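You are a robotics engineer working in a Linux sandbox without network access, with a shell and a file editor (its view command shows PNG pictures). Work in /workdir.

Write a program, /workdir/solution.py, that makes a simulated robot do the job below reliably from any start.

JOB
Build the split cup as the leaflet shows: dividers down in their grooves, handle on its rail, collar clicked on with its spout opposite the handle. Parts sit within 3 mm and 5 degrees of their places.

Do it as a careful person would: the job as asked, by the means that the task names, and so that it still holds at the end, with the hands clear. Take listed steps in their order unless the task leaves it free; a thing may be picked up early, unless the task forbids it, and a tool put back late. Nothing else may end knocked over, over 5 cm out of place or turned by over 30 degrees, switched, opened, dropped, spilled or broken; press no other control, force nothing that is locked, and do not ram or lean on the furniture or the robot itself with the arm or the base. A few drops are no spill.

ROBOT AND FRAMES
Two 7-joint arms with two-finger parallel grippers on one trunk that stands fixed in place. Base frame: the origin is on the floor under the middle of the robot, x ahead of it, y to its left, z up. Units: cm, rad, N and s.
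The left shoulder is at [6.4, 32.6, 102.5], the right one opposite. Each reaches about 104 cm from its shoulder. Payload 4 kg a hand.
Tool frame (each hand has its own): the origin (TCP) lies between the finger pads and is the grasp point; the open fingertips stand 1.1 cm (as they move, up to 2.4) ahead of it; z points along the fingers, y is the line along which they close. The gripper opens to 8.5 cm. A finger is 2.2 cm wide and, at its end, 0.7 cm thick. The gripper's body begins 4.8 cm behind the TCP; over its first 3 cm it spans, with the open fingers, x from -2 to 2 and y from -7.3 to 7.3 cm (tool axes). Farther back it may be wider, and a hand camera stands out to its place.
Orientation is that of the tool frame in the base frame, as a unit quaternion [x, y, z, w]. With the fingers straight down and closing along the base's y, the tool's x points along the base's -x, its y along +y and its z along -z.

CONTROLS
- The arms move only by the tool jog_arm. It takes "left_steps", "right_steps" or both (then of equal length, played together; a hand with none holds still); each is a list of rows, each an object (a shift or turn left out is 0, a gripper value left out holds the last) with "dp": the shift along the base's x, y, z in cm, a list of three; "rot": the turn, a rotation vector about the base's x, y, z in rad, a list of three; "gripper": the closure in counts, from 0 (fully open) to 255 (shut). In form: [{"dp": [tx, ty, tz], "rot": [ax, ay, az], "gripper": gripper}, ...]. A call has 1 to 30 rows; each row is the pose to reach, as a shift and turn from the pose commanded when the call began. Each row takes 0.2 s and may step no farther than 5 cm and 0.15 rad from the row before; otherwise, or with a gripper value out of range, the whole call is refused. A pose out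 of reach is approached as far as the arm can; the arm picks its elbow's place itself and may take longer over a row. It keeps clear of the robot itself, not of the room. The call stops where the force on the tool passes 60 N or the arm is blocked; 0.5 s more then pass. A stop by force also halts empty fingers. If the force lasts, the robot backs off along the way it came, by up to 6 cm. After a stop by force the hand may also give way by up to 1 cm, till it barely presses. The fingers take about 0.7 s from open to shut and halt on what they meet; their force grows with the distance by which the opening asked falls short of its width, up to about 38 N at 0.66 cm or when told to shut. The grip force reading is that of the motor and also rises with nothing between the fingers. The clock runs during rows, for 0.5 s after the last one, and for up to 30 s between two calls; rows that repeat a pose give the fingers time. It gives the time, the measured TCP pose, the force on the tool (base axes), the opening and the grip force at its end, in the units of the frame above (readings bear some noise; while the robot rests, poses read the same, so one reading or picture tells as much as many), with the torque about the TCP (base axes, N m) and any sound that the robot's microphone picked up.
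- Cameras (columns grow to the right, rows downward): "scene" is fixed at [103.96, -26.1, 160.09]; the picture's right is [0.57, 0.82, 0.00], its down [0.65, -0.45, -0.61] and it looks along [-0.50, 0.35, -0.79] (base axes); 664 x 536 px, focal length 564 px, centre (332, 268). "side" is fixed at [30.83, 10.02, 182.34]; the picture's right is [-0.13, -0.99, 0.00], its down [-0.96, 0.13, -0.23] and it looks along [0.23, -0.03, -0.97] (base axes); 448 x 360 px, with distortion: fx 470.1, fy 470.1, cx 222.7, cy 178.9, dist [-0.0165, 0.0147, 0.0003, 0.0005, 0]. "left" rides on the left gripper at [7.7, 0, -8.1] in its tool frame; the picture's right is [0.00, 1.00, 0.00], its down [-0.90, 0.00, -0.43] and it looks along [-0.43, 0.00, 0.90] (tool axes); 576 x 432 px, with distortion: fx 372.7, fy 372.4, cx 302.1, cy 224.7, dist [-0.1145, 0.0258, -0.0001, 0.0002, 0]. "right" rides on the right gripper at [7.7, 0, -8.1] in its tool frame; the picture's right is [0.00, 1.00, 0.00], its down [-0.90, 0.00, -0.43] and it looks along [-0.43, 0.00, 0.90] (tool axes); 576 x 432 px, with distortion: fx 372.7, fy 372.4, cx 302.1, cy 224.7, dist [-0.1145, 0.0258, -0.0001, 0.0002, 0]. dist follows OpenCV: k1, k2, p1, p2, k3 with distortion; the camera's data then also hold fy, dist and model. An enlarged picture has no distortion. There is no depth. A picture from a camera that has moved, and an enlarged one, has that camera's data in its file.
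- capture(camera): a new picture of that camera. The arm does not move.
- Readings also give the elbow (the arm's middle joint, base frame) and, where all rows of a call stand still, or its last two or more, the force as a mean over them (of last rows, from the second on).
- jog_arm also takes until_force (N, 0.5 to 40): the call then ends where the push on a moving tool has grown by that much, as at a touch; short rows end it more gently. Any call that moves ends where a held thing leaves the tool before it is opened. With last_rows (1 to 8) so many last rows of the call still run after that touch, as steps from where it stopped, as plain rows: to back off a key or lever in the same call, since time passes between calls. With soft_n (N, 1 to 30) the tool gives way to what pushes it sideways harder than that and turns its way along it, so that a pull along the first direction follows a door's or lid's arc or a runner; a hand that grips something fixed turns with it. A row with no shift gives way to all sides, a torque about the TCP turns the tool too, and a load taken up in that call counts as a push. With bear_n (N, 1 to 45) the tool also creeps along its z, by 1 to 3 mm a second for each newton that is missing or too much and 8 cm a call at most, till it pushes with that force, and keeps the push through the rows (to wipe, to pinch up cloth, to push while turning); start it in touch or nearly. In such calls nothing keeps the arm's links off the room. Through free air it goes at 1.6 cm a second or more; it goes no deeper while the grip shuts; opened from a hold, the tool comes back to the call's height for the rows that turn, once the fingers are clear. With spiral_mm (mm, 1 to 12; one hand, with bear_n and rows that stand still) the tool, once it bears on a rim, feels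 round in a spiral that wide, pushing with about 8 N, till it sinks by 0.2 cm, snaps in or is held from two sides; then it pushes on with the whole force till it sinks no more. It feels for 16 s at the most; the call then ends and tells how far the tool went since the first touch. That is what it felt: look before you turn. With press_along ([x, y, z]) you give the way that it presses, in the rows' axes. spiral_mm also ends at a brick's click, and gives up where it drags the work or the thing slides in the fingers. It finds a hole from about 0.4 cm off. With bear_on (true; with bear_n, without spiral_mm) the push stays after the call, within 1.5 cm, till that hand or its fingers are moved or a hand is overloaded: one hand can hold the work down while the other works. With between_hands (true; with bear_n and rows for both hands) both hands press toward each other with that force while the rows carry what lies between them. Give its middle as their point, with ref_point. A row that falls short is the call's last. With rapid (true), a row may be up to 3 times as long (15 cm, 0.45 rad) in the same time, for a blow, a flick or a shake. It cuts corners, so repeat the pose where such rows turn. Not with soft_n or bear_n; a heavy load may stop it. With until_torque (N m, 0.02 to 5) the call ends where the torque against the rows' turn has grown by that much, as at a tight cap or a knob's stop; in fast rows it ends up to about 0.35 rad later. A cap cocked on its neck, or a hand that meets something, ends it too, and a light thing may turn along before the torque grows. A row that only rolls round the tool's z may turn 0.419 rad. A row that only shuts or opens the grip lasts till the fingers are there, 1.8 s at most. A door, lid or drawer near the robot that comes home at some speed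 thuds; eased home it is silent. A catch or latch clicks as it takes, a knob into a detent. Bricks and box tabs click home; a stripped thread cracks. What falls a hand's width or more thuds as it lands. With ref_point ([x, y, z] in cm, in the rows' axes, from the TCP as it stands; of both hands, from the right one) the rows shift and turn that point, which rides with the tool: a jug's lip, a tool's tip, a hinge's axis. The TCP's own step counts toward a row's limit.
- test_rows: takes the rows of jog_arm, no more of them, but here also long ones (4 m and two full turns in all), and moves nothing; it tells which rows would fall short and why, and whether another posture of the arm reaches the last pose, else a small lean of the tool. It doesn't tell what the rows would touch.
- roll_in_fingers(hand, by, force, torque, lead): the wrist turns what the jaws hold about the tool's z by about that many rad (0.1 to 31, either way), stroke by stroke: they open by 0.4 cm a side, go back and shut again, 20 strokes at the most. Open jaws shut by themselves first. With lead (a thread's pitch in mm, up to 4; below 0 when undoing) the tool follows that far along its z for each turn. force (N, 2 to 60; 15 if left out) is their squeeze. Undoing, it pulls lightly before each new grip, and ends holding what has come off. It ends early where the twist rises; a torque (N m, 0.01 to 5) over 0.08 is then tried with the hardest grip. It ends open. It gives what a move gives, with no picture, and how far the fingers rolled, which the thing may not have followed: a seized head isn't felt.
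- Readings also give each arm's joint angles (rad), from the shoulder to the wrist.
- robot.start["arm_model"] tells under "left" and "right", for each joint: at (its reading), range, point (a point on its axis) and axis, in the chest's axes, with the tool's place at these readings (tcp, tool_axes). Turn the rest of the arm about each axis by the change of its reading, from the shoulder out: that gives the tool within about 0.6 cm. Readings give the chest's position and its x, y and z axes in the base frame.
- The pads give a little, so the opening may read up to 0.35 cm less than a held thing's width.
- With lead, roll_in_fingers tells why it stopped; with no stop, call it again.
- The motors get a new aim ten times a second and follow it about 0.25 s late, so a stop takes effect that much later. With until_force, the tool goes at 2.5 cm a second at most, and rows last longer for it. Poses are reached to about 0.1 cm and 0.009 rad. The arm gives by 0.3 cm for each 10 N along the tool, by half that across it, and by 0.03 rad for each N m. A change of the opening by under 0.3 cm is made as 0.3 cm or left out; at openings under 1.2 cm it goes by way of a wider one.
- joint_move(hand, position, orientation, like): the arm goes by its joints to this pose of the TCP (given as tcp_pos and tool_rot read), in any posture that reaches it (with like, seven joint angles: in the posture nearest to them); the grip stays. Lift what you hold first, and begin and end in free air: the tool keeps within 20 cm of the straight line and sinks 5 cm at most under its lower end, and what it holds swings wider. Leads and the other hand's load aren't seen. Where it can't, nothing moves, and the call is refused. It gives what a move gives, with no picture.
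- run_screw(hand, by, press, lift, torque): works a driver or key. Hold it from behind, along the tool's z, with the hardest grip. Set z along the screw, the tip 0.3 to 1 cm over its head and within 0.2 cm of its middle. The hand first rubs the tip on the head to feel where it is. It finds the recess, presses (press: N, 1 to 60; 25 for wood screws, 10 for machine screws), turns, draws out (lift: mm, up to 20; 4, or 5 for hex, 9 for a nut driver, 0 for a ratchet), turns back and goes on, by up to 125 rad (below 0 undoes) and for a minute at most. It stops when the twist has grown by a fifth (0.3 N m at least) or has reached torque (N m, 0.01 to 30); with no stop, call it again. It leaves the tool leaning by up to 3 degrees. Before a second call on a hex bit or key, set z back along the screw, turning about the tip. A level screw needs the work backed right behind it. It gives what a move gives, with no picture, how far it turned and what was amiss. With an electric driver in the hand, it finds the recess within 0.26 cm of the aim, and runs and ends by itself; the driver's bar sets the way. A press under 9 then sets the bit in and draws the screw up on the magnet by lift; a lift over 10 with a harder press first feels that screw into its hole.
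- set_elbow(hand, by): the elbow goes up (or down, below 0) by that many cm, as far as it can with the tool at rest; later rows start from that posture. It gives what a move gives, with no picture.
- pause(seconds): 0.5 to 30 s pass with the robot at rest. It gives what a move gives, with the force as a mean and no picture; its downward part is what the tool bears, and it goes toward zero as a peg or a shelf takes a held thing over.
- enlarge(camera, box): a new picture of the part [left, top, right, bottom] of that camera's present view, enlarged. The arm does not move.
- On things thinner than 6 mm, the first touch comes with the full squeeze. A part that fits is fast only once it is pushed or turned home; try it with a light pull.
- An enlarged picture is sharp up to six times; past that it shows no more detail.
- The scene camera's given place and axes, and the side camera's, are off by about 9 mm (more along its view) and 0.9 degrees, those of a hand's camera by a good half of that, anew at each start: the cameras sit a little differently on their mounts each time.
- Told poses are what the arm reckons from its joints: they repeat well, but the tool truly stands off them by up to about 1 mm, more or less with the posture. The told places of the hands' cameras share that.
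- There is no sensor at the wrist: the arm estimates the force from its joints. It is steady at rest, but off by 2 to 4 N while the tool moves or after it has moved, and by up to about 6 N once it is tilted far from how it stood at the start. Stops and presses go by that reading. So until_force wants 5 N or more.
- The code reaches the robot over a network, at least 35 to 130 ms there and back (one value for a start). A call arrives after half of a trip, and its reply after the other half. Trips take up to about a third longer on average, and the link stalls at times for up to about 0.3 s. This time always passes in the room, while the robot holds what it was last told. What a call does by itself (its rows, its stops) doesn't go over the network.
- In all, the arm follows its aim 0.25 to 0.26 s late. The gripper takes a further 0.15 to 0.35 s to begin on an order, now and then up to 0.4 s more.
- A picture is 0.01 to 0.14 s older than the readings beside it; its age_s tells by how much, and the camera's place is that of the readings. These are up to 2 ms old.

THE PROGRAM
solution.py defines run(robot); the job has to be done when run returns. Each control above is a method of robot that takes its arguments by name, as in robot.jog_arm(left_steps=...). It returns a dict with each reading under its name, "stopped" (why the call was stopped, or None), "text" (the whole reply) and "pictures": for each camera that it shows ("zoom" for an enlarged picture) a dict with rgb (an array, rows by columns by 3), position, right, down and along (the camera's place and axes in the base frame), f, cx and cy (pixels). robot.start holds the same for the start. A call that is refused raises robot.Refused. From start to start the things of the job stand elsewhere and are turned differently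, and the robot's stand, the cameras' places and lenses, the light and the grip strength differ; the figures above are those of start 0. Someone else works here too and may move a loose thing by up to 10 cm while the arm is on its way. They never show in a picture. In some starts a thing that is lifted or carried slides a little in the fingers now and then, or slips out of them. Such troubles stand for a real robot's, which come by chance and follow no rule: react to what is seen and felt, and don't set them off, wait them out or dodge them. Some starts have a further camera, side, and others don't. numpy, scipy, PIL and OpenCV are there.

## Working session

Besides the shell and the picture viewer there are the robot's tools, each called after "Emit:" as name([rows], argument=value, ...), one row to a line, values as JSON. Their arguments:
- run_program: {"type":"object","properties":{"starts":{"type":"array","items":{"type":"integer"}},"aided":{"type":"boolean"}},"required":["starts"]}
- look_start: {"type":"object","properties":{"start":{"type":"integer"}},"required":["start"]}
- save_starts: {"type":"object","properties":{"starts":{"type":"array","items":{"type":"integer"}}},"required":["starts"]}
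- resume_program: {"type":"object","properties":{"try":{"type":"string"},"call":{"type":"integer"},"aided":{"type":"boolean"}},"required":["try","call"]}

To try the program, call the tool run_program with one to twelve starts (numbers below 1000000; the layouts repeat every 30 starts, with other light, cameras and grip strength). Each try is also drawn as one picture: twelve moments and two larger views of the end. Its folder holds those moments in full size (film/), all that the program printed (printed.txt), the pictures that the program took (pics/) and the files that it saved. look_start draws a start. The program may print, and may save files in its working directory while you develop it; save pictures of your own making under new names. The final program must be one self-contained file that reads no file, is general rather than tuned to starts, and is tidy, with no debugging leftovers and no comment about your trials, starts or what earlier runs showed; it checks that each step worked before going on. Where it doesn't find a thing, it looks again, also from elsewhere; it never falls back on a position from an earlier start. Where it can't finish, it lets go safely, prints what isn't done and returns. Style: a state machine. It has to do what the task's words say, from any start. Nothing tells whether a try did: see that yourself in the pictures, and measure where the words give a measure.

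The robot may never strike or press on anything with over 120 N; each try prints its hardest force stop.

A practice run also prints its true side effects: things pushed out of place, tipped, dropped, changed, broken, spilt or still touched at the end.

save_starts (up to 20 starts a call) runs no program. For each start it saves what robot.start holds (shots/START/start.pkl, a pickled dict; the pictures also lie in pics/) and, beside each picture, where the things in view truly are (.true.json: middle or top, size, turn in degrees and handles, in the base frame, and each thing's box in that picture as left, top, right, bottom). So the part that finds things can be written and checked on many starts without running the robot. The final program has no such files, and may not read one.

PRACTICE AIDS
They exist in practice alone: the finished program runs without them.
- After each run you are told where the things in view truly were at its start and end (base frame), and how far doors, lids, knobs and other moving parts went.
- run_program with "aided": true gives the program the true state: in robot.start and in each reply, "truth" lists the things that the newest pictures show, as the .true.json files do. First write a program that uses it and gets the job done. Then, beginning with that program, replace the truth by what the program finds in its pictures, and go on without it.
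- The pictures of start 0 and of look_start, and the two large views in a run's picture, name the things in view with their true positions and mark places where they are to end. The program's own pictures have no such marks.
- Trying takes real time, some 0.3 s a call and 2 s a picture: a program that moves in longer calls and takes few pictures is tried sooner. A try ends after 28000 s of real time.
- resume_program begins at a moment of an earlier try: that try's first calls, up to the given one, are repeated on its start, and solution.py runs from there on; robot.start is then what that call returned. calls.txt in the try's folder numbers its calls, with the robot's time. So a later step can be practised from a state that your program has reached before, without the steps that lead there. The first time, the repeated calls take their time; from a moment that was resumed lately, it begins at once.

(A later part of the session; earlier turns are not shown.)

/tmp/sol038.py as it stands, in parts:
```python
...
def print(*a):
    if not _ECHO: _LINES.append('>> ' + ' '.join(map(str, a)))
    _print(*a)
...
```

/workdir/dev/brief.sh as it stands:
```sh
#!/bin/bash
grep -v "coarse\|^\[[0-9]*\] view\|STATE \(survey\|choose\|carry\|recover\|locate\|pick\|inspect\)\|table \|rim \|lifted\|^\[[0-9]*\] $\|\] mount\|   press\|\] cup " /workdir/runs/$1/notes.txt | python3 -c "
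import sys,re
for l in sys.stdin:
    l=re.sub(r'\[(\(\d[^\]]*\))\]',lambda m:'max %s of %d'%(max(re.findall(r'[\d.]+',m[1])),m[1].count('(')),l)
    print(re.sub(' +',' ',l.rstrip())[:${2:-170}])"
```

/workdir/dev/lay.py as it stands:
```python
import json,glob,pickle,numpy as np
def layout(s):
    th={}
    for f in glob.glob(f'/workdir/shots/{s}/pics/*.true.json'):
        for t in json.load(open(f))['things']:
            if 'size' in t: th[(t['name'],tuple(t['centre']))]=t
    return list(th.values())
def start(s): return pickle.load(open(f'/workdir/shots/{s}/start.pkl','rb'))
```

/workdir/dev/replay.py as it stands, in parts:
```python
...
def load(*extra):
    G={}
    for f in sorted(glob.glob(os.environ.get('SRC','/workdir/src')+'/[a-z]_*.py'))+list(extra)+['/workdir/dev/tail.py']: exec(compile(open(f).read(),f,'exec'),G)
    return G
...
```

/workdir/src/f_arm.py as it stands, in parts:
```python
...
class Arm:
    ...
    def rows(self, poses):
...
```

```bash
cd /workdir && cat dev/world.py dev/cover.py dev/covstat.py
```

```text
"""A Job for each layout, built from the saved truth, with a kinematic stand-in for the robot."""
import os; os.environ['OMP_NUM_THREADS']=os.environ['OPENBLAS_NUM_THREADS']='1'
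import sys,math,numpy as np; sys.path.insert(0,'/workdir/dev')
from replay import load
from lay import start,layout
from scipy.spatial.transform import Rotation as Rot
G=load(); G['note']=lambda *a:None
pose,shift,spin,apply,inverse,rad,UP=[G[k] for k in 'pose shift spin apply inverse rad UP'.split()]
class Refused(Exception): pass
class Fake:
    Refused=Refused
    def __init__(s,n):
        s.start=start(n); s.r={k:v for k,v in s.start.items() if k not in('pictures','arm_model')}; s.r.update(text='',stopped=None); s.rows=[]
    def place(s,arm,f):
        h=arm.name; s.r={**s.r,h+'_tcp_pos':f[:3,3],h+'_tool_rot':Rot.from_matrix(f[:3,:3]).as_quat(),h+'_elbow':arm.limbs(f)[0],h+'_joint angles':[0]*6+[arm.side*arm.posture(f)[2]]}
        arm.link.readings=s.r
    def joint_move(s,hand,position,orientation,like):
        s.place(s.arms[hand],G['tool_down'](position,0)); return s.r
    def test_rows(s,**k): return {'text':'every row is in reach'}
    def set_elbow(s,**k): return s.r
    def jog_arm(s,**k):
        for h in('left','right'):
            a=s.arms[h]; f0=a.frame
            for row in k.get(h+'_steps',[]):
                f=pose(turn=row.get('rot',(0,0,0)))@f0; f[:3,3]=f0[:3,3]+row.get('dp',0); s.rows.append(f)
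                if 'gripper' in row: s.r={**s.r,h+'_finger_gap':float(np.interp(-row['gripper'],(-255,-240,-200,-100,0),(0,0.56,1.85,5.24,8.52)))}
            if h+'_steps' in k: s.place(a,f)
        return s.r
def world(n):
    L=layout(n); g=lambda k:[t for t in L if k in t['name']]
    R=Fake(n); job=G['Job'](R); b=job.bench; R.arms={a.name:a for a in b.arms}; job.R=R
    D=[t for t in g('divider') if 'stand' not in t['name']]; c=np.mean([t['centre'] for t in D],0)
    b.table=76.0; b.edge=round((c[0]-12-44)/5)*5+44.1; foot=b.edge+23.4
    nrm=np.array([-0.87,0,0.493]); b.leaflet=(nrm,-nrm@[foot,0,76])
    cup=g('white split')[0]; b.set_cup(pose([*cup['centre'][:2],76],UP*rad(cup['yaw'])))
    B=g('parts board'); B=(B[0]['centre'][:2],B[0]['yaw']) if B else ([b.edge+12.5,c[1]-47],-90)
    job.boards=[pose([c[0]-0.25,c[1],76],UP*rad(D[0]['yaw'])),pose([*B[0],76],UP*rad(B[1]))]
    b.grid=G['Grid']((b.edge,-60),(foot,60),0.5); P=np.stack([b.grid.x,b.grid.y,0*b.grid.x],-1)
    b.wood=np.any([(np.abs(apply(inverse(f),P)[...,:2])<(12.1,9.1)).all(-1) for f in job.boards],0)
    for col in('teal','pink'):
        for p,t in zip([d for d in b.dividers if d.tint==col],sorted(g(col),key=lambda t:t['centre'][0])): p.frame=pose([*t['centre'][:2],76.9],UP*rad(t['yaw']))
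    b.slots=[d.frame.copy() for d in b.dividers]
    h=g('handle')[0]; b.handle.frame=shift(*h['centre'][:2])@b.handle.resting(spin(z=rad(h['yaw']))@spin(x=rad(90*(h['centre'][2]<78.3))),h['foot_top_z'][0])
    h=g('collar')[0]; b.collar.frame=shift(*h['centre'][:2])@b.collar.resting(spin(z=rad(h['yaw']+180)),76.9)
    job.calibrated=list(b.arms); job.thing=job.cup; park(job)
    job.plan_cup(); b.set_cup(job.cup.seat)
    return job
def park(job):
    for a in job.bench.arms:
        a.load=None; a.aim=job.bench.parking(a); job.R.place(a,a.aim); a.grip(8.52)
def take(job,part,plan):
    """Puts the fake arm where it is after the pick."""
    b,a=job.bench,plan.arm; a.grip(plan.grasp.width)
    a.load,a.grasp,a.taken_from,a.least_gap,a.in_hand=part,plan.grasp,part.frame,0,inverse(plan.grasp.held)
    a.aim=shift(z=b.lift_height(part,part.frame))@part.frame@plan.grasp.frame; job.R.place(a,a.aim); part.frame=a.aim@a.in_hand
def carry(job,part,plan):
    """The part's poses, row by row, on its way to the seat."""
    job.thing,job.plan=part,plan; f0=part.frame; take(job,part,plan); a=plan.arm; job.R.rows=[a.aim]
    try: job.bench.travel(a,job.over_seat(part.entry+G['ABOVE'])@inverse(a.in_hand)); return [f@a.in_hand for f in job.R.rows]
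    finally: part.frame=f0; park(job)
def seat(job,part): part.seated=True; job.bench.set_cup(job.cup.frame)
if __name__=='__main__':
    for n in map(int,sys.argv[1:]) if len(sys.argv)>1 else range(30):
        job=world(n); b=job.bench; out=f"{n:2d} edge {b.edge:.0f} cup +{job.cup.frame[0,3]-b.edge:.1f} y {job.cup.frame[1,3]:.0f} {job.plan.cost:.1f}|"
        for p in b.parts:
            pl=job.plan_seating(p,b.arms)
            if pl:
                try: rows=carry(job,p,pl); x=[f[0,3]-b.edge for f in rows]; out+=f" {pl.arm.name[0]}{pl.cost:.1f} w{pl.grasp.width:.1f} n{len(rows)} x{np.mean(x):.0f}|"
                except G['Setback']: out+=' NOWAY|'
            else: out+=' NONE|'
            seat(job,p)
        try: job.plan_press()
        except G['Setback']: out+=' NOPRESS'
        print(out,flush=True)
"""python3 dev/cover.py OUT STEP IN...: which rest poses the planner can deal with."""
from world import *
import pickle,time,collections
W={}
def setup(r):
    if r['n'] not in W:
        job=world(r['n']); W[r['n']]=(job,[p.frame for p in job.bench.parts])
    job,fr=W[r['n']]; b=job.bench; park(job)
    for k,(p,f) in enumerate(zip(b.parts,fr)): p.frame,p.seated=f,k<r['k']
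    b.set_cup(r['cup']); job.cup.seat=r['cup']; p=job.thing=b.parts[r['k']]; p.frame=max((r['rest']@t for t in p.twins),key=lambda f:f[2,2])
    return job,p
def plan(job,p):
    if hasattr(job,'plan_part'): return job.plan_part(p)
    return job.plan_seating(p,job.bench.arms) or (job.plan_hand_over if p.pinches else job.plan_standing)(p) or job.plan_laying(p)
def kind(job,p,pl):
    if pl is None: return 'NONE'
    if hasattr(pl.goal,'then'): return pl.goal.then.__name__
    return 'align' if pl.goal.twin is not None else 'hand_over' if pl.grasp in p.pinches else 'set_down'
if __name__=='__main__':
    R=sum((pickle.load(open(f,'rb')) for f in sys.argv[3:]),[])[::int(sys.argv[2])]; out=[]
    for r in R:
        job,p=setup(r); t0=time.time(); ks=[]
        if p.centre[2]<75: continue
        for _ in range(3):
            pl=plan(job,p); ks.append(kind(job,p,pl))
            if len(ks)==1 and pl: r['grasp']=(pl.grasp.width,pl.grasp.frame,pl.cost)
            if ks[-1] not in('set_down','slide'): break
            p.frame=pl.goal.frame
        r['kind']='>'.join(ks); r['time']=time.time()-t0; out.append(r); pickle.dump(out,open(sys.argv[1],'wb'))
from world import *
import pickle,collections
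np.set_printoptions(suppress=True,precision=1,linewidth=170)
R=sum((pickle.load(open(f,'rb')) for f in sys.argv[1:]),[])
for name,ks in(('div',range(4)),('handle',[4])):
    S=[r for r in R if r['k'] in ks]; C=collections.Counter(r['kind'] for r in S)
    print(name,len(S),{k:f"{v} ({100*v/len(S):.0f}%, {np.mean([r['time'] for r in S if r['kind']==k]):.1f}s)" for k,v in C.most_common()})
    print('  ',collections.Counter((r['kind'].split('>')[0],round(r['grasp'][0],1)) for r in S if 'grasp' in r).most_common())
```

```bash
cd /workdir && grep -n "^UNTURNED\|^TILTED\|^UPRIGHT\|^FREE" src/*.py; dev/brief.sh 042_start55 200 | sed -n '/STATE approach handle/,/STATE approach collar/p' | cut -c1-210
```

```text
src/d_fit.py:159:FREE = (3.0, 3.0, 3.0, 0.5, 0.5, 0.5)
src/d_fit.py:160:UPRIGHT = (3.0, 3.0, 3.0, 1e-4, 1e-4, 0.05)
src/d_fit.py:161:UNTURNED = (3.0, 3.0, 3.0, 1e-4, 1e-4, 1e-4)
src/d_fit.py:162:TILTED = (3.0, 3.0, 3.0, 0.3, 0.3, 1e-4)
[262] STATE approach handle t 356.5
[262] plan left 0.4 grasp t [2.3 0. 4.95] r [ 0. 180. 0.] 1.6 goal [59.16 10.05 77.48] yaw -111.7 tilt 0.0 align
[264] route None
[267] before grasp 0.96 t [ 0.07 -0.04 0.04] r [ 0.16 -0.2 -0.15] <off [ 0.08 -0.07 0. ] 0.3 true tilt 0>
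[270] gripped 1.6 32.9 [ 1.8 -0.7 -0.4] t [ 0.03 -0.02 0.04] r [0.19 0.05 0.07]
[271] STATE align handle t 372.1
[272] route [[7.3, 2.3, 11.0], [11.5, 2.3, 11.0], [12.1, 3.2, 11.0], [12.1, 3.2, 11.0], [12.1, 3.2, 14.5], [8.7, 7.9, 14.5]]
[273] ! jog_arm ['stopped in row 3 (left hand): the held thing left the tool; the commanded pose is now the measured one']
>> setback in align: the handle has slipped out of the fingers
[274] ! jog_arm ['stopped in row 1 (left hand): the held thing left the tool; the commanded pose is now the measured one']
[275] route None
[278] route None
[281] route None
[284] route None
[287] route None
[288] route None
[291] route None
[294] route None
[297] route None
[300] route None
[301] route None
[303] route None
[306] route None
[309] route None
[311] loose handle max 0.17 of 20 [68.01 13.52 88.51] yaw 60.8 tilt 92.2 <off [3.57 8.89 9.32] -80.2 true tilt 93>
[311] inspect 0.99 [61.05 14.78 76.03] yaw -111.7 tilt 0.0
[311] check handle 0.0 t [ 0. -0.04 -0.03] r [ 0. 0. -0.19] <off [-3.46 4.01 2.43] 107.2 true tilt 93>
[312] route None
[316] route None
[320] loose handle max 0.77 of 20 [61.7 1.71 78.25] yaw 140.2 tilt 93.8 <off [ 0.15 -0.02 0.13] -0.8 true tilt 93>
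[320] STATE approach handle t 452.0
[320] plan left 2.98 grasp t [ 1.65 -1.69 4.69] r [-100.84 -100.84 -41.77] 4.2 goal [62.58 -1.2 76.98] yaw -150.0 tilt 0.0 set_down
[322] route None
[324] before grasp 0.97 t [0. 0.06 0.03] r [-0.9 -0.34 0.15] <off [ 0.15 -0.09 0.04] -0.5 true tilt 93>
[327] gripped 4.24 32.3 [-0.3 1.1 0.7] t [-0.05 -0.08 0.02] r [-0.02 0.05 0.23]
[328] STATE set_down handle t 466.3
[329] route [[11.2, 3.3, 8.4], [11.2, 3.3, 16.0], [11.2, 3.3, 16.0], [11.1, -0.6, 16.0], [11.1, -0.6, 16.0], [11.1, -0.6, 10.8]]
[337] set down t [ 0.02 0.09 -0.05] r [ 0.09 0.27 -0.07] 4.24
[340] route None
[343] route None
[345] route None
[348] route None
[350] loose handle max 0.94 of 2 [62.73 -1.57 76.93] yaw -151.8 tilt 0.1 <off [ 0.11 -0.03 0.03] 0.2 true tilt 180>
[350] STATE approach handle t 504.4
[350] plan left 0.17 grasp t [2.3 0. 4.95] r [180. 0. 0.] 1.6 goal [59.17 10.09 77.47] yaw -111.6 tilt 0.0 align
[351] route None
[352] route None
[355] route None
[357] before grasp 0.94 t [-0.04 0.05 -0.01] r [0.01 0.05 0.11] <off [ 0.17 -0.06 0.01] 0.3 true tilt 180>
[360] gripped 1.6 32.6 [ 0.2 -2.5 0.2] t [0.03 0.02 0.01] r [-0.02 0.31 -0.06]
[361] STATE align handle t 522.0
[362] route [[11.6, -2.7, 11.0], [9.1, 8.0, 14.5]]
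[365] route None
[369] held 0.92 moved t [0.02 0.04 0.08] r [ 0.22 0.43 -0.55] to seat t [-0.01 0.05 8.18] r [ 0.3 0.37 -0.6 ] <off [ 0.09 -0.06 0.06] -0.3 true tilt 180> max 0.92 of 3
[373] held 0.9 moved t [-0.04 0.02 0.07] r [-0.13 -0.15 -0.03] to seat t [ 0.36 -0.06 5.7 ] r [-0.18 -0.1 -0.41] <off [ 0.08 -0.01 0.13] -0.8 true tilt 180> max 0.9 of 3
[376] held 0.88 moved t [-0.08 -0.02 -0.03] r [0.06 0.13 0.1 ] to seat t [-0.32 0.01 5.68] r [-0.13 0.03 0.19] <off [0.11 0.08 0.1 ] -0.2 true tilt 180> max 0.88 of 3
[379] held 0.9 moved t [0.08 0.02 0.01] r [-0.06 -0.16 -0.1 ] to seat t [0.34 0.02 5.67] r [-0.13 -0.04 0.06] <off [0.05 0.07 0.1 ] -0.4 true tilt 180> max 0.9 of 3
[382] held 0.91 moved t [-0.02 -0.02 -0.03] r [0.06 0.08 0.03] to seat t [-0.27 0.03 5.68] r [-0.13 -0.05 0.12] <off [0.09 0.09 0.07] -0.2 true tilt 180> max 0.91 of 3
>> setback in align: the handle does not come to rest over its seat
[384] route None
[385] route None
[388] route [[9.1, 7.7, 17.2], [11.6, -2.7, 10.9]]
[389] route [[11.6, -2.7, 10.9]]
[391] set down t [-0.04 0.02 0.07] r [0.26 0.1 0.2 ] 1.6
[395] route None
[398] route None
[401] route None
[404] route None
[407] route None
[408] route None
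[411] route None
[414] route None
[417] route None
[420] route None
[421] route None
[423] route None
[426] route None
[430] route None
[432] loose handle max 0.2 of 20 [62.99 12.58 87.11] yaw 93.6 tilt 99.9 <off [ 4.04 16.65 7.34] -115.4 true tilt 180>
[432] inspect 1.0 [61.03 14.78 76.05] yaw -111.4 tilt 0.0
[432] check handle 0.0 t [0. 0. 0.] r [-0. -0. -0.] <off [-2.74 10.89 0.58] 39.4 true tilt 180>
[433] route None
[434] route None
[436] route None
[439] route None
[441] loose handle max 0.95 of 4 [62.77 -1.49 76.86] yaw -151.1 tilt 0.1 <off [ 0.07 0.04 -0.04] -0.1 true tilt 180>
[441] STATE approach handle t 627.4
[441] plan left 0.43 grasp t [2.48 0. 4.94] r [179.32 -0. -15.69] 1.6 goal [59.16 10.08 77.48] yaw -111.6 tilt 0.0 align
[442] route None
[443] route None
[446] route None
[448] before grasp 0.94 t [ 0. 0.03 -0.02] r [-0.06 0.07 0.19] <off [ 0.08 -0. -0.06] 0.1 true tilt 180>
[451] gripped 1.6 32.9 [ 1.2 -0.4 1.5] t [0.09 0. 0.02] r [ 0.08 0.26 -0.12]
[452] STATE align handle t 645.9
[453] route [[11.4, -2.7, 10.9], [9.0, 7.8, 14.5]]
[457] route None
[460] held 0.92 moved t [0. 0.06 0.13] r [ 0.09 0.6 -0.6 ] to seat t [-0.08 0.14 8.27] r [ 0.35 0.82 -1.15] <off [0.09 0.06 0.05] -0.3 true tilt 179> max 0.92 of 3
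[464] held 0.94 moved t [ 0.01 0.01 -0.03] r [ 0.1 -0.07 0.11] to seat t [0.24 0.11 5.55] r [ 0.33 0.05 -0.04] <off [ 0.07 -0.03 0.02] -0.3 true tilt 180> max 0.94 of 3
[467] held 0.95 moved t [ 0.03 -0. 0.04] r [ 0.05 0.15 -0.03] to seat t [-0.04 0.12 5.59] r [ 0.4 0.04 -0.06] <off [ 0.08 0.03 -0. ] -0.3 true tilt 180> max 0.95 of 3
[468] STATE insert handle t 661.6
[470] lower 3.82 (0, 0) t [-0.05 0.15 3.84] r [ 0.37 0.2 -0.05] [ 1.5 -2. 0.3] [0.27 0.11 0.17]
[471] lower -0.3 (0, 0) t [-0.06 0.17 -0.05] r [0.45 0.29 0.03] [-0.1 -0.1 5.4] [0.08 0.05 0.19]
[473] STATE check handle t 671.6
[475] check handle 0.84 t [-0.01 0.01 -0.07] r [ 0. 0. -0.26] <off [0.11 0.02 0.05] -0.0 true tilt 179>
[476] route None
[477] route None
[479] route None
[481] route None
[483] route None
[486] route None
[488] loose collar max 0.89 of 2 [ 54.33 -16.17 76.93] yaw -16.6 tilt 0.2 <off [-0.05 -0.04 0.06] -0.6 true tilt 0>
[488] STATE approach collar t 687.1
```

```bash
cd /workdir && dev/brief.sh 042_start67 200 | sed -n '/STATE approach handle/,/STATE approach collar/p' | grep -v "route None" | cut -c1-190; echo; dev/brief.sh 042_start64 200 | grep -v "route None" | grep -B8 -A22 "setback in pick" | cut -c1-190
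```

```text
[256] STATE approach handle t 390.4
[256] plan right 0.68 grasp t [2.3 0. 4.95] r [ 0. 180. 0.] 1.6 goal [63.3 -4.75 77.32] yaw -113.8 tilt 0.0 align
[261] before grasp 0.99 t [0.04 0.05 0.08] r [-0.11 0.02 0.04] <off [-0.07 -0. -0.11] 0.3 true tilt 0>
[264] gripped 1.61 35.7 [-0.9 -1.8 -1.5] t [0.03 0.01 0.04] r [-0.18 -0.05 -0.04]
[265] STATE align handle t 409.2
[266] route [[18.7, -30.1, 11.1], [8.6, -6.9, 14.5]]
[267] ! jog_arm ['stopped in row 3 (right hand): the held thing left the tool; the commanded pose is now the measured one']
>> setback in align: the handle has slipped out of the fingers
[303] loose handle max 0.18 of 15 [66.3 1.78 85.04] yaw 162.2 tilt 101.7 <off [-5.21 30.08 3.58] 66.2 true tilt 0>
[303] inspect 1.0 [65.29 -0.17 75.93] yaw -113.8 tilt 0.0
[303] check handle 0.01 t [0.03 0. 0. ] r [ 0. -0. -0.03] <off [-9.71 24.02 0.47] 150.3 true tilt 0>
[309] loose handle max 0.97 of 2 [ 72.43 -31.99 76.71] yaw 96.5 tilt 0.3 <off [-0.04 -0.09 -0.19] 0.5 true tilt 0>
[309] STATE approach handle t 471.2
[309] plan right 1.01 grasp t [2.48 0. 4.94] r [ -0. -170. -0.] 1.6 goal [63.25 -4.79 77.37] yaw -113.7 tilt 0.0 align
[314] before grasp 0.94 t [0.1 0. 0.04] r [ 0.01 -0.05 -0.01] <off [-0.05 0. -0.15] 0.5 true tilt 0>
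[317] gripped 1.61 36.1 [ 0.3 -0.4 -0.4] t [0.01 0.01 0.01] r [-0.22 0.09 -0.05]
[318] STATE align handle t 487.6
[319] route [[18.0, -29.4, 11.0], [8.1, -7.1, 14.5]]
[326] held 0.88 moved t [ 1.09 0.1 -2.94] r [ 0.6 -20.93 -0.28] to seat t [1.14 0.08 5.21] r [ 0.62 -20.81 -0.31] <off [-0.01 0.13 -0.12] -0.2 true tilt 21> max 0.88 of 8
>> setback in align: the handle has slid too far in the fingers
[331] route [[8.1, -7.1, 19.8], [17.8, -27.8, 13.0]]
[333] route [[17.8, -27.8, 13.0]]
[335] set down t [ 0.07 -0.08 0.03] r [-0.13 0.1 0.08] 1.61
[373] loose handle [0.0, 0.0, (0.15), (0.15), 0.0, 0.0, (0.09), (0.15), (0.03), (0.04), (0.08), (0.05), (0.11), (0.1), (0.1), (0.23), (0.2), (0.16), 0.0, 0.0] [64.96 1.63 84.12] yaw -78.9 ti
[373] inspect 1.0 [65.29 -0.16 75.9 ] yaw -113.7 tilt 0.0
[373] check handle 0.01 t [-0.03 -0. 0. ] r [ 0. -0. 0.03] <off [-9.68 23.98 0.45] 150.3 true tilt 0>
[379] loose handle max 0.96 of 4 [ 72.54 -31.84 76.73] yaw 96.4 tilt 0.3 <off [ 0.07 -0.05 -0.17] 0.4 true tilt 0>
[379] STATE approach handle t 584.5
[379] plan right 1.21 grasp t [2.3 0. 4.95] r [180. 0. 0.] 1.6 goal [63.25 -4.78 77.35] yaw -113.7 tilt 0.0 align
[383] before grasp 0.95 t [0.01 0.06 0. ] r [-0.02 0.07 0. ] <off [ 0. -0.05 -0.16] 0.4 true tilt 0>
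[386] gripped 1.61 35.9 [-0.4 -1.4 -0.8] t [ 0.02 -0.03 -0.01] r [0.1 0.14 0.32]
[387] STATE align handle t 597.5
[388] route [[18.1, -29.6, 11.0], [8.2, -6.9, 14.5]]
[389] ! jog_arm ['stopped in row 4 (right hand): the held thing left the tool; the commanded pose is now the measured one']
>> setback in align: the handle has slipped out of the fingers
[424] loose handle [0.0, 0.0, (0.09), (0.09), (0.17), (0.16), (0.08), (0.1), 0.0, 0.0, (0.04), (0.08), (0.03), (0.09), (0.03), (0.38), (0.09), (0.11), (0.09), (0.14)] [67.91 -1.21 80.88] yaw
[424] inspect 1.0 [65.3 -0.17 75.91] yaw -113.7 tilt 0.0
[424] check handle 0.01 t [0.01 0. 0. ] r [-0. 0. -0.01] <off [-6.99 18.73 1.96] 141.3 true tilt 90>
[430] loose handle max 0.45 of 20 [ 72.23 -25.29 78.34] yaw -71.4 tilt 90.7 <off [ 0.32 -1.24 -1.17] -176.4 true tilt 90>
[433] loose handle max 0.66 of 20 [ 67.56 -27.11 78.05] yaw 105.0 tilt 88.6 <off [-0.04 0.08 0. ] 0.0 true tilt 90>
[437] loose handle max 0.89 of 6 [ 67.55 -27.13 77.89] yaw 104.8 tilt 89.9 <off [-0.05 0.06 -0.11] -0.2 true tilt 90>
[437] STATE approach handle t 665.4
[437] plan right 8.34 grasp t [3.35 2.34 2.5 ] r [ 69.28 -69.28 69.28] 0.9 goal [ 68.57 -15.5 77.83] yaw 0.0 tilt 90.0 set_down
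[442] before grasp 0.82 t [ 0.04 -0.02 -0.01] r [-0.19 -0.09 0.03] <off [-0.06 0.09 -0.12] -0.3 true tilt 90>
[445] pinch t [-0.02 0.02 0.7 ] r [-0.03 -0.26 -0.01] 1.89 [-0.1 -1.4 1. ]
[446] gripped 0.96 35.4 [ 0.2 -1.1 0. ] t [-0.02 0.02 0.7 ] r [-0.03 -0.26 -0.01]
[447] STATE set_down handle t 686.3
[448] route [[14.9, -23.1, 8.6], [17.7, -18.0, 8.8]]
[451] set down t [-0.02 0.06 -0.02] r [-0.17 0.07 -0.21] 0.96
[461] loose handle max 0.85 of 6 [ 68.66 -15.49 77.87] yaw -0.3 tilt 89.8 <off [-0.06 0.01 -0.16] -0.3 true tilt 90>
[461] STATE approach handle t 711.8
[461] plan right 3.86 grasp t [1.65 1.69 4.69] r [100.84 100.84 -41.77] 4.2 goal [ 67.37 -16.39 76.79] yaw 60.0 tilt 0.0 set_down
[465] before grasp 0.72 t [-0.04 0.09 -0.05] r [0.06 0.43 0.15] <off [-0.07 0.07 -0.07] 0.1 true tilt 90>
[468] gripped 4.25 35.8 [ 2.2 -2.8 1.7] t [ 0.02 0. -0.06] r [ 0.13 0.13 -0.1 ]
[469] STATE set_down handle t 725.8
[470] route [[16.2, -20.1, 8.8], [12.6, -14.1, 10.8]]
[473] set down t [-0.01 -0.02 0.07] r [ 0.03 0.07 -0.15] 4.25
[481] loose handle max 0.97 of 4 [ 67.43 -16.43 76.78] yaw 60.3 tilt 0.1 <off [-0.07 -0.04 -0.12] 0.3 true tilt 180>
[481] STATE approach handle t 742.0
[481] plan right 1.36 grasp t [2.12 0. 4.94] r [179.32 0. 15.69] 1.6 goal [63.26 -4.79 77.36] yaw -113.7 tilt 0.0 align
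[485] before grasp 0.95 t [ 0. 0.04 -0.01] r [ 0.01 0.01 -0.1 ] <off [-0.1 -0.02 -0.13] 0.2 true tilt 180>
[488] gripped 1.61 35.4 [ 0.1 -2.6 -0.5] t [-0.05 -0.05 0.04] r [ 0.14 0. -0.21]
[489] STATE align handle t 754.2
[490] route [[14.3, -14.6, 11.0], [15.3, -10.4, 11.0], [15.3, -10.4, 11.0], [15.3, -10.4, 14.5], [8.2, -6.7, 14.5]]
[501] held 0.92 moved t [ 0.03 -0.07 -0.02] r [-0.51 0.19 0.6 ] to seat t [ 0.09 -0.07 8.23] r [-0.19 -0.03 0.94] <off [-0.01 0.09 -0.06] 0.0 true tilt 180> max 0.92 of 3
[505] held 0.92 moved t [ 0.03 -0.03 0.01] r [-0.19 -0.12 -0.07] to seat t [ 0.38 -0.07 5.57] r [-0.31 -0.15 0.08] <off [-0.05 0.14 -0.13] 0.1 true tilt 180> max 0.92 of 3
[508] held 0.84 moved t [-0.02 0.02 -0.04] r [0.15 0.77 0.82] to seat t [-0.02 -0.07 5.62] r [0.58 0.68 0.79] <off [-0.11 0.16 -0.11] 0.9 true tilt 179> max 0.84 of 3
[509] STATE insert handle t 782.1
[511] lower 3.82 (0, 0) t [ 0.03 -0.01 3.83] r [ 0.11 0.07 -0.02] [-0.2 -1.9 1.7] [ 0.42 -0.12 -0.01]
[512] lower -0.3 (0, 0) t [-0.01 0.03 -0.02] r [ 0.08 0.23 -0.02] [-0.4 -2.7 5. ] [ 0.44 -0.03 -0.07]
[514] STATE check handle t 792.0
[516] check handle 0.92 t [ 0.02 0.05 -0.09] r [-0. 0. -0.32] <off [ 0. 0.17 -0.16] 0.3 true tilt 179>
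[527] loose collar max 0.9 of 2 [ 64.07 -31.14 76.83] yaw 95.9 tilt 0.2 <off [-0.03 0.03 -0.05] -0.1 true tilt 0>
[527] STATE approach collar t 812.6

[325] STATE check pink divider t 468.0
[327] check pink divider 0.97 t [-0.02 0.04 -0.02] r [ 0. -0. -0.] <off [ 0.05 -0.03 -0.05] 0.5 true tilt 0>
[336] loose pink divider max 0.85 of 2 [65.58 28.63 76.74] yaw 93.9 tilt 0.2 <off [ 0.16 0.05 -0.16] -0.1 true tilt 0>
[336] STATE approach pink divider t 477.0
[336] plan left 0.46 grasp t [ 0. 0. 10.7] r [180. 0. 0.] 0.22 goal [57.93 10.05 76.37] yaw 66.5 tilt 0.0 align
[341] before grasp 0.97 t [-0.02 0.08 -0.02] r [0.15 0.09 0.01] <off [ 0.1 0.03 -0.18] -0.1 true tilt 0>
[344] gripped 0.24 37.0 [1.2 0.7 2.6] t [ 0.04 -0.06 0.03] r [ 0. 0.22 -0.01]
[345] ! jog_arm ['stopped in row 7 (left hand): the held thing left the tool; the commanded pose is now the measured one']
>> setback in pick: the pink divider has slipped out of the fingers
[384] loose pink divider max 0.42 of 16 [63.25 9.07 76.33] yaw -110.9 tilt 7.6 <off [ 0.26 0.44 -0.11] 3.1 true tilt 0>
[384] inspect 1.0 [60.31 9.03 75.89] yaw -113.5 tilt 0.0
[384] check pink divider 0.02 t [-0.01 0.1 0.06] r [-0. -0. 0.2] <off [-4.68 2.03 -0.03] 0.8 true tilt 0>
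[391] loose pink divider max 0.84 of 2 [65.5 28.63 76.73] yaw 93.9 tilt 1.9 <off [ 0.17 0.06 -0.17] -0.1 true tilt 2>
[391] STATE approach pink divider t 560.3
[391] plan left 0.46 grasp t [-0. 0. 10.7] r [ 0. 180. 0.] 0.22 goal [57.93 10.05 76.31] yaw 66.6 tilt 0.0 align
[395] before grasp 0.84 t [ 0.01 0.06 -0.04] r [ 0.09 -0. 0.34] <off [ 0.12 0.07 -0.22] 0.2 true tilt 2>
[398] gripped 0.24 37.2 [0.4 0.7 0.3] t [ 0.02 -0.06 0.09] r [-0.24 -0.15 -0.25]
[399] STATE align pink divider t 572.6
[400] route [[16.6, 28.7, 16.6], [13.0, 20.2, 16.6], [13.0, 20.2, 22.1], [8.7, 10.1, 22.1]]
[408] held 0.99 moved t [ 0.03 -0. 0.26] r [ 0.03 -0.09 -0.16] to seat t [-0.01 0.01 11.24] r [ 0.22 -0.21 0.31] <off [ 0.05 -0.01 -0. ] -0.2 true tilt 0> max 0.99 of 3
[412] held 1.0 moved t [-0.01 -0.03 0.04] r [-0.15 0.13 0.02] to seat t [-0.03 0. 8.49] r [ 0.23 -0.04 0.3 ] <off [ 0.06 0.02 -0.05] -0.1 true tilt 0> max 1.0 of 3
[413] STATE insert pink divider t 590.1
[415] lower 6.8 (0, 0) t [0.04 0.02 6.72] r [ 0.07 -0.08 0.3 ] [2.1 1.4 1.2] [-0.22 0.2 0.39]
[416] lower -0.3 (0, 0) t [-0.04 -0.06 0.03] r [0.04 0.08 0.46] [-0.9 1.4 8.2] [-0.11 0.24 0.09]
[419] STATE check pink divider t 602.9
[421] check pink divider 0.98 t [-0.02 -0.03 -0.01] r [0. 0. 0.14] <off [ 0.07 -0.01 -0.04] 0.4 true tilt 0>
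[434] loose handle max 0.93 of 8 [61.44 -5.75 76.81] yaw 141.5 tilt 0.0 <off [ 0.18 -0.05 -0.1 ] 0.5 true tilt 0>
[434] STATE approach handle t 618.9
[434] plan right 0.52 grasp t [2.3 0. 4.95] r [ 0. 180. 0.] 1.6 goal [58.73 4.2 77.4 ] yaw -112.8 tilt 0.0 align
[439] before grasp 0.97 t [0.06 0.06 0.02] r [-0.03 -0.06 -0.07] <off [ 0.1 -0.06 -0.08] 0.4 true tilt 0>
[442] gripped 1.61 42.4 [1.9 0.4 0.3] t [ 0.02 0.03 -0. ] r [ 0.31 0.27 -0.13]
```

```bash
cd /workdir && cat > /tmp/c.py <<'E'
import pickle,sys,numpy as np
np.set_printoptions(suppress=True,precision=3,linewidth=200)
s,log=pickle.load(open(f'runs/{sys.argv[1]}/rec.pkl','rb'))
for i in range(int(sys.argv[2]),int(sys.argv[3])):
    n,kw,r=log[i-1]
    if n!='jog_arm': print(i,n); continue
    h='left' if 'left_steps' in kw else 'right'; rows=kw[h+'_steps']
    print(i,h,len(rows),{k:np.array(v) for k,v in rows[-1].items()},{k:v for k,v in kw.items() if 'steps' not in k},r[h+'_tcp_pos'],r[h+'_tool_rot'],r[h+'_wrist_force'],r['t'],r[h+'_joint angles'])
    print('     ',[l[:200] for l in r['text'].split('\n') if not l.startswith(('left_','right_','chest','t:'))])
E
python3 /tmp/c.py 042_start55 361 386; python3 /tmp/c.py 042_start55 272 277
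```

```text
361 left 8 {'dp': array([0. , 0. , 5.2]), 'rot': array([ 0.,  0., -0.])} {} [60.78, -2.71, 87.18] [-0.245, 0.969, 0.0, -0.002] [0.8, -1.2, -0.9] 522.0 [0.518, 0.99, -0.159, 0.834, 0.133, 1.326, 2.007]
      ["left joints allow a turn about the tool's z of: [1.222, -5.411]"]
362 test_rows
363 left 6 {'dp': array([-2.439, 10.644,  3.472]), 'rot': array([-0.002,  0.   ,  0.699])} {} [58.33, 7.94, 90.55] [-0.561, 0.828, -0.001, 0.0] [0.9, -1.6, -1.4] 523.9 [0.445, 0.754, 0.002, 1.197, -0.002, 1.19, 1.506]
      ["left joints allow a turn about the tool's z of: [2.094, -5.236]"]
364 right 3 {'gripper': array(0)} {} [35.98, -46.04, 107.97] [0.572, 0.82, 0.003, -0.001] [1.3, 0.0, 0.4] 525.9 [-1.257, 0.103, -0.915, 1.684, 0.077, 1.396, 2.253]
      ["right joints allow a turn about the tool's z of: [5.236, -1.92]"]
365 test_rows
366 right 14 {'dp': array([ 10.041,  52.976, -13.073]), 'rot': array([-0.398, -0.686,  1.325])} {} [46.08, 6.77, 94.88] [-0.079, 0.931, 0.029, 0.355] [-0.8, -1.1, 1.4] 532.6 [0.881, 0.487, -0.264, 1.873, 1.248, 0.723, 1.264]
      ["right joints allow a turn about the tool's z of: [5.585, -1.745]"]
367 right 1 {'dp': array([-0.039,  0.206,  0.047]), 'rot': array([ 0.003, -0.004,  0.002])} {} [46.02, 7.17, 94.98] [-0.079, 0.93, 0.03, 0.359] [-0.7, -0.7, 0.1] 534.1 [0.892, 0.49, -0.262, 1.869, 1.257, 0.73, 1.248]
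      ["right joints allow a turn about the tool's z of: [5.411, -1.745]"]
368 enlarge
369 enlarge
370 left 1 {'dp': array([-0.084, -0.285, -0.024]), 'rot': array([-0.006,  0.006,  0.008])} {} [58.27, 7.63, 90.59] [-0.565, 0.825, 0.0, -0.004] [0.7, -1.4, -1.0] 535.8 [0.445, 0.759, 0.0, 1.187, -0.007, 1.199, 1.497]
      ["left joints allow a turn about the tool's z of: [2.094, -3.665]"]
371 left 6 {'dp': array([ 0.001, -0.   , -2.5  ]), 'rot': array([-0.,  0., -0.])} {'until_force': 7.0} [58.21, 7.65, 88.06] [-0.565, 0.825, 0.0, -0.004] [2.1, -2.0, -0.1] 537.8 [0.443, 0.784, -0.003, 1.223, -0.005, 1.138, 1.496]
      ["left joints allow a turn about the tool's z of: [2.094, -3.316]"]
372 enlarge
373 enlarge
374 left 1 {'dp': array([ 0.157,  0.291, -0.038]), 'rot': array([ 0.002, -0.003,  0.007])} {} [58.44, 7.96, 88.06] [-0.569, 0.823, 0.0, -0.004] [1.4, -1.0, -1.8] 539.5 [0.438, 0.784, -0.003, 1.223, -0.005, 1.138, 1.494]
      ["left joints allow a turn about the tool's z of: [2.094, -3.316]"]
375 enlarge
376 enlarge
377 left 1 {'dp': array([-0.096, -0.281,  0.019]), 'rot': array([-0.002,  0.002, -0.002])} {} [58.28, 7.62, 88.05] [-0.568, 0.823, 0.0, -0.003] [1.2, 0.1, -0.1] 541.2 [0.445, 0.785, -0.003, 1.222, -0.005, 1.138, 1.489]
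      ["left joints allow a turn about the tool's z of: [2.094, -3.316]"]
378 enlarge
379 enlarge
380 left 1 {'dp': array([0.078, 0.268, 0.006]), 'rot': array([ 0.002, -0.002,  0.001])} {} [58.44, 7.93, 88.06] [-0.569, 0.823, 0.0, -0.004] [-0.1, 0.0, -0.2] 542.9 [0.438, 0.784, -0.003, 1.222, -0.005, 1.138, 1.494]
      ["left joints allow a turn about the tool's z of: [2.094, -3.316]"]
381 enlarge
382 enlarge
383 left 1 {'dp': array([-0.075, -0.256, -0.005]), 'rot': array([-0.001,  0.002,  0.   ])} {} [58.29, 7.62, 88.03] [-0.568, 0.823, 0.0, -0.004] [0.0, -0.5, 0.1] 544.5 [0.445, 0.785, -0.003, 1.222, -0.005, 1.138, 1.489]
      ["left joints allow a turn about the tool's z of: [2.094, -3.316]"]
384 test_rows
385 test_rows
272 test_rows
273 left 3 {'dp': array([4.2, 0. , 0. ]), 'rot': array([0., 0., 0.])} {} [61.05, 2.3, 87.03] [0.993, -0.12, 0.001, -0.002] [-0.9, -1.6, -1.2] 374.0 [0.571, 0.911, 0.148, 0.995, -0.119, 1.241, -0.201]
      ["left joints allow a turn about the tool's z of: [3.665, -3.142]", 'stopped in row 3 (left hand): the held thing left the tool; the commanded pose is now the measured one']
274 left 5 {'dp': array([0.   , 0.   , 6.049]), 'rot': array([ 0.,  0., -0.])} {} [61.07, 2.28, 88.18] [0.993, -0.12, 0.004, -0.001] [0.9, -1.8, -0.5] 374.6 [0.571, 0.899, 0.148, 0.983, -0.117, 1.262, -0.201]
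      ["left joints allow a turn about the tool's z of: [3.665, -3.142]", 'stopped in row 1 (left hand): the held thing left the tool; the commanded pose is now the measured one']
275 test_rows
276 left 14 {'dp': array([-25.07,  43.72,  19.82]), 'rot': array([ 0.006,  0.007, -1.679])} {} [36.03, 45.99, 108.02] [-0.575, 0.818, 0.0, -0.001] [0.8, -2.5, -0.6] 379.0 [-0.358, 0.04, 0.058, 1.707, -0.003, 1.393, 2.334]
      ["left joints allow a turn about the tool's z of: [0.698, -5.411]"]
```

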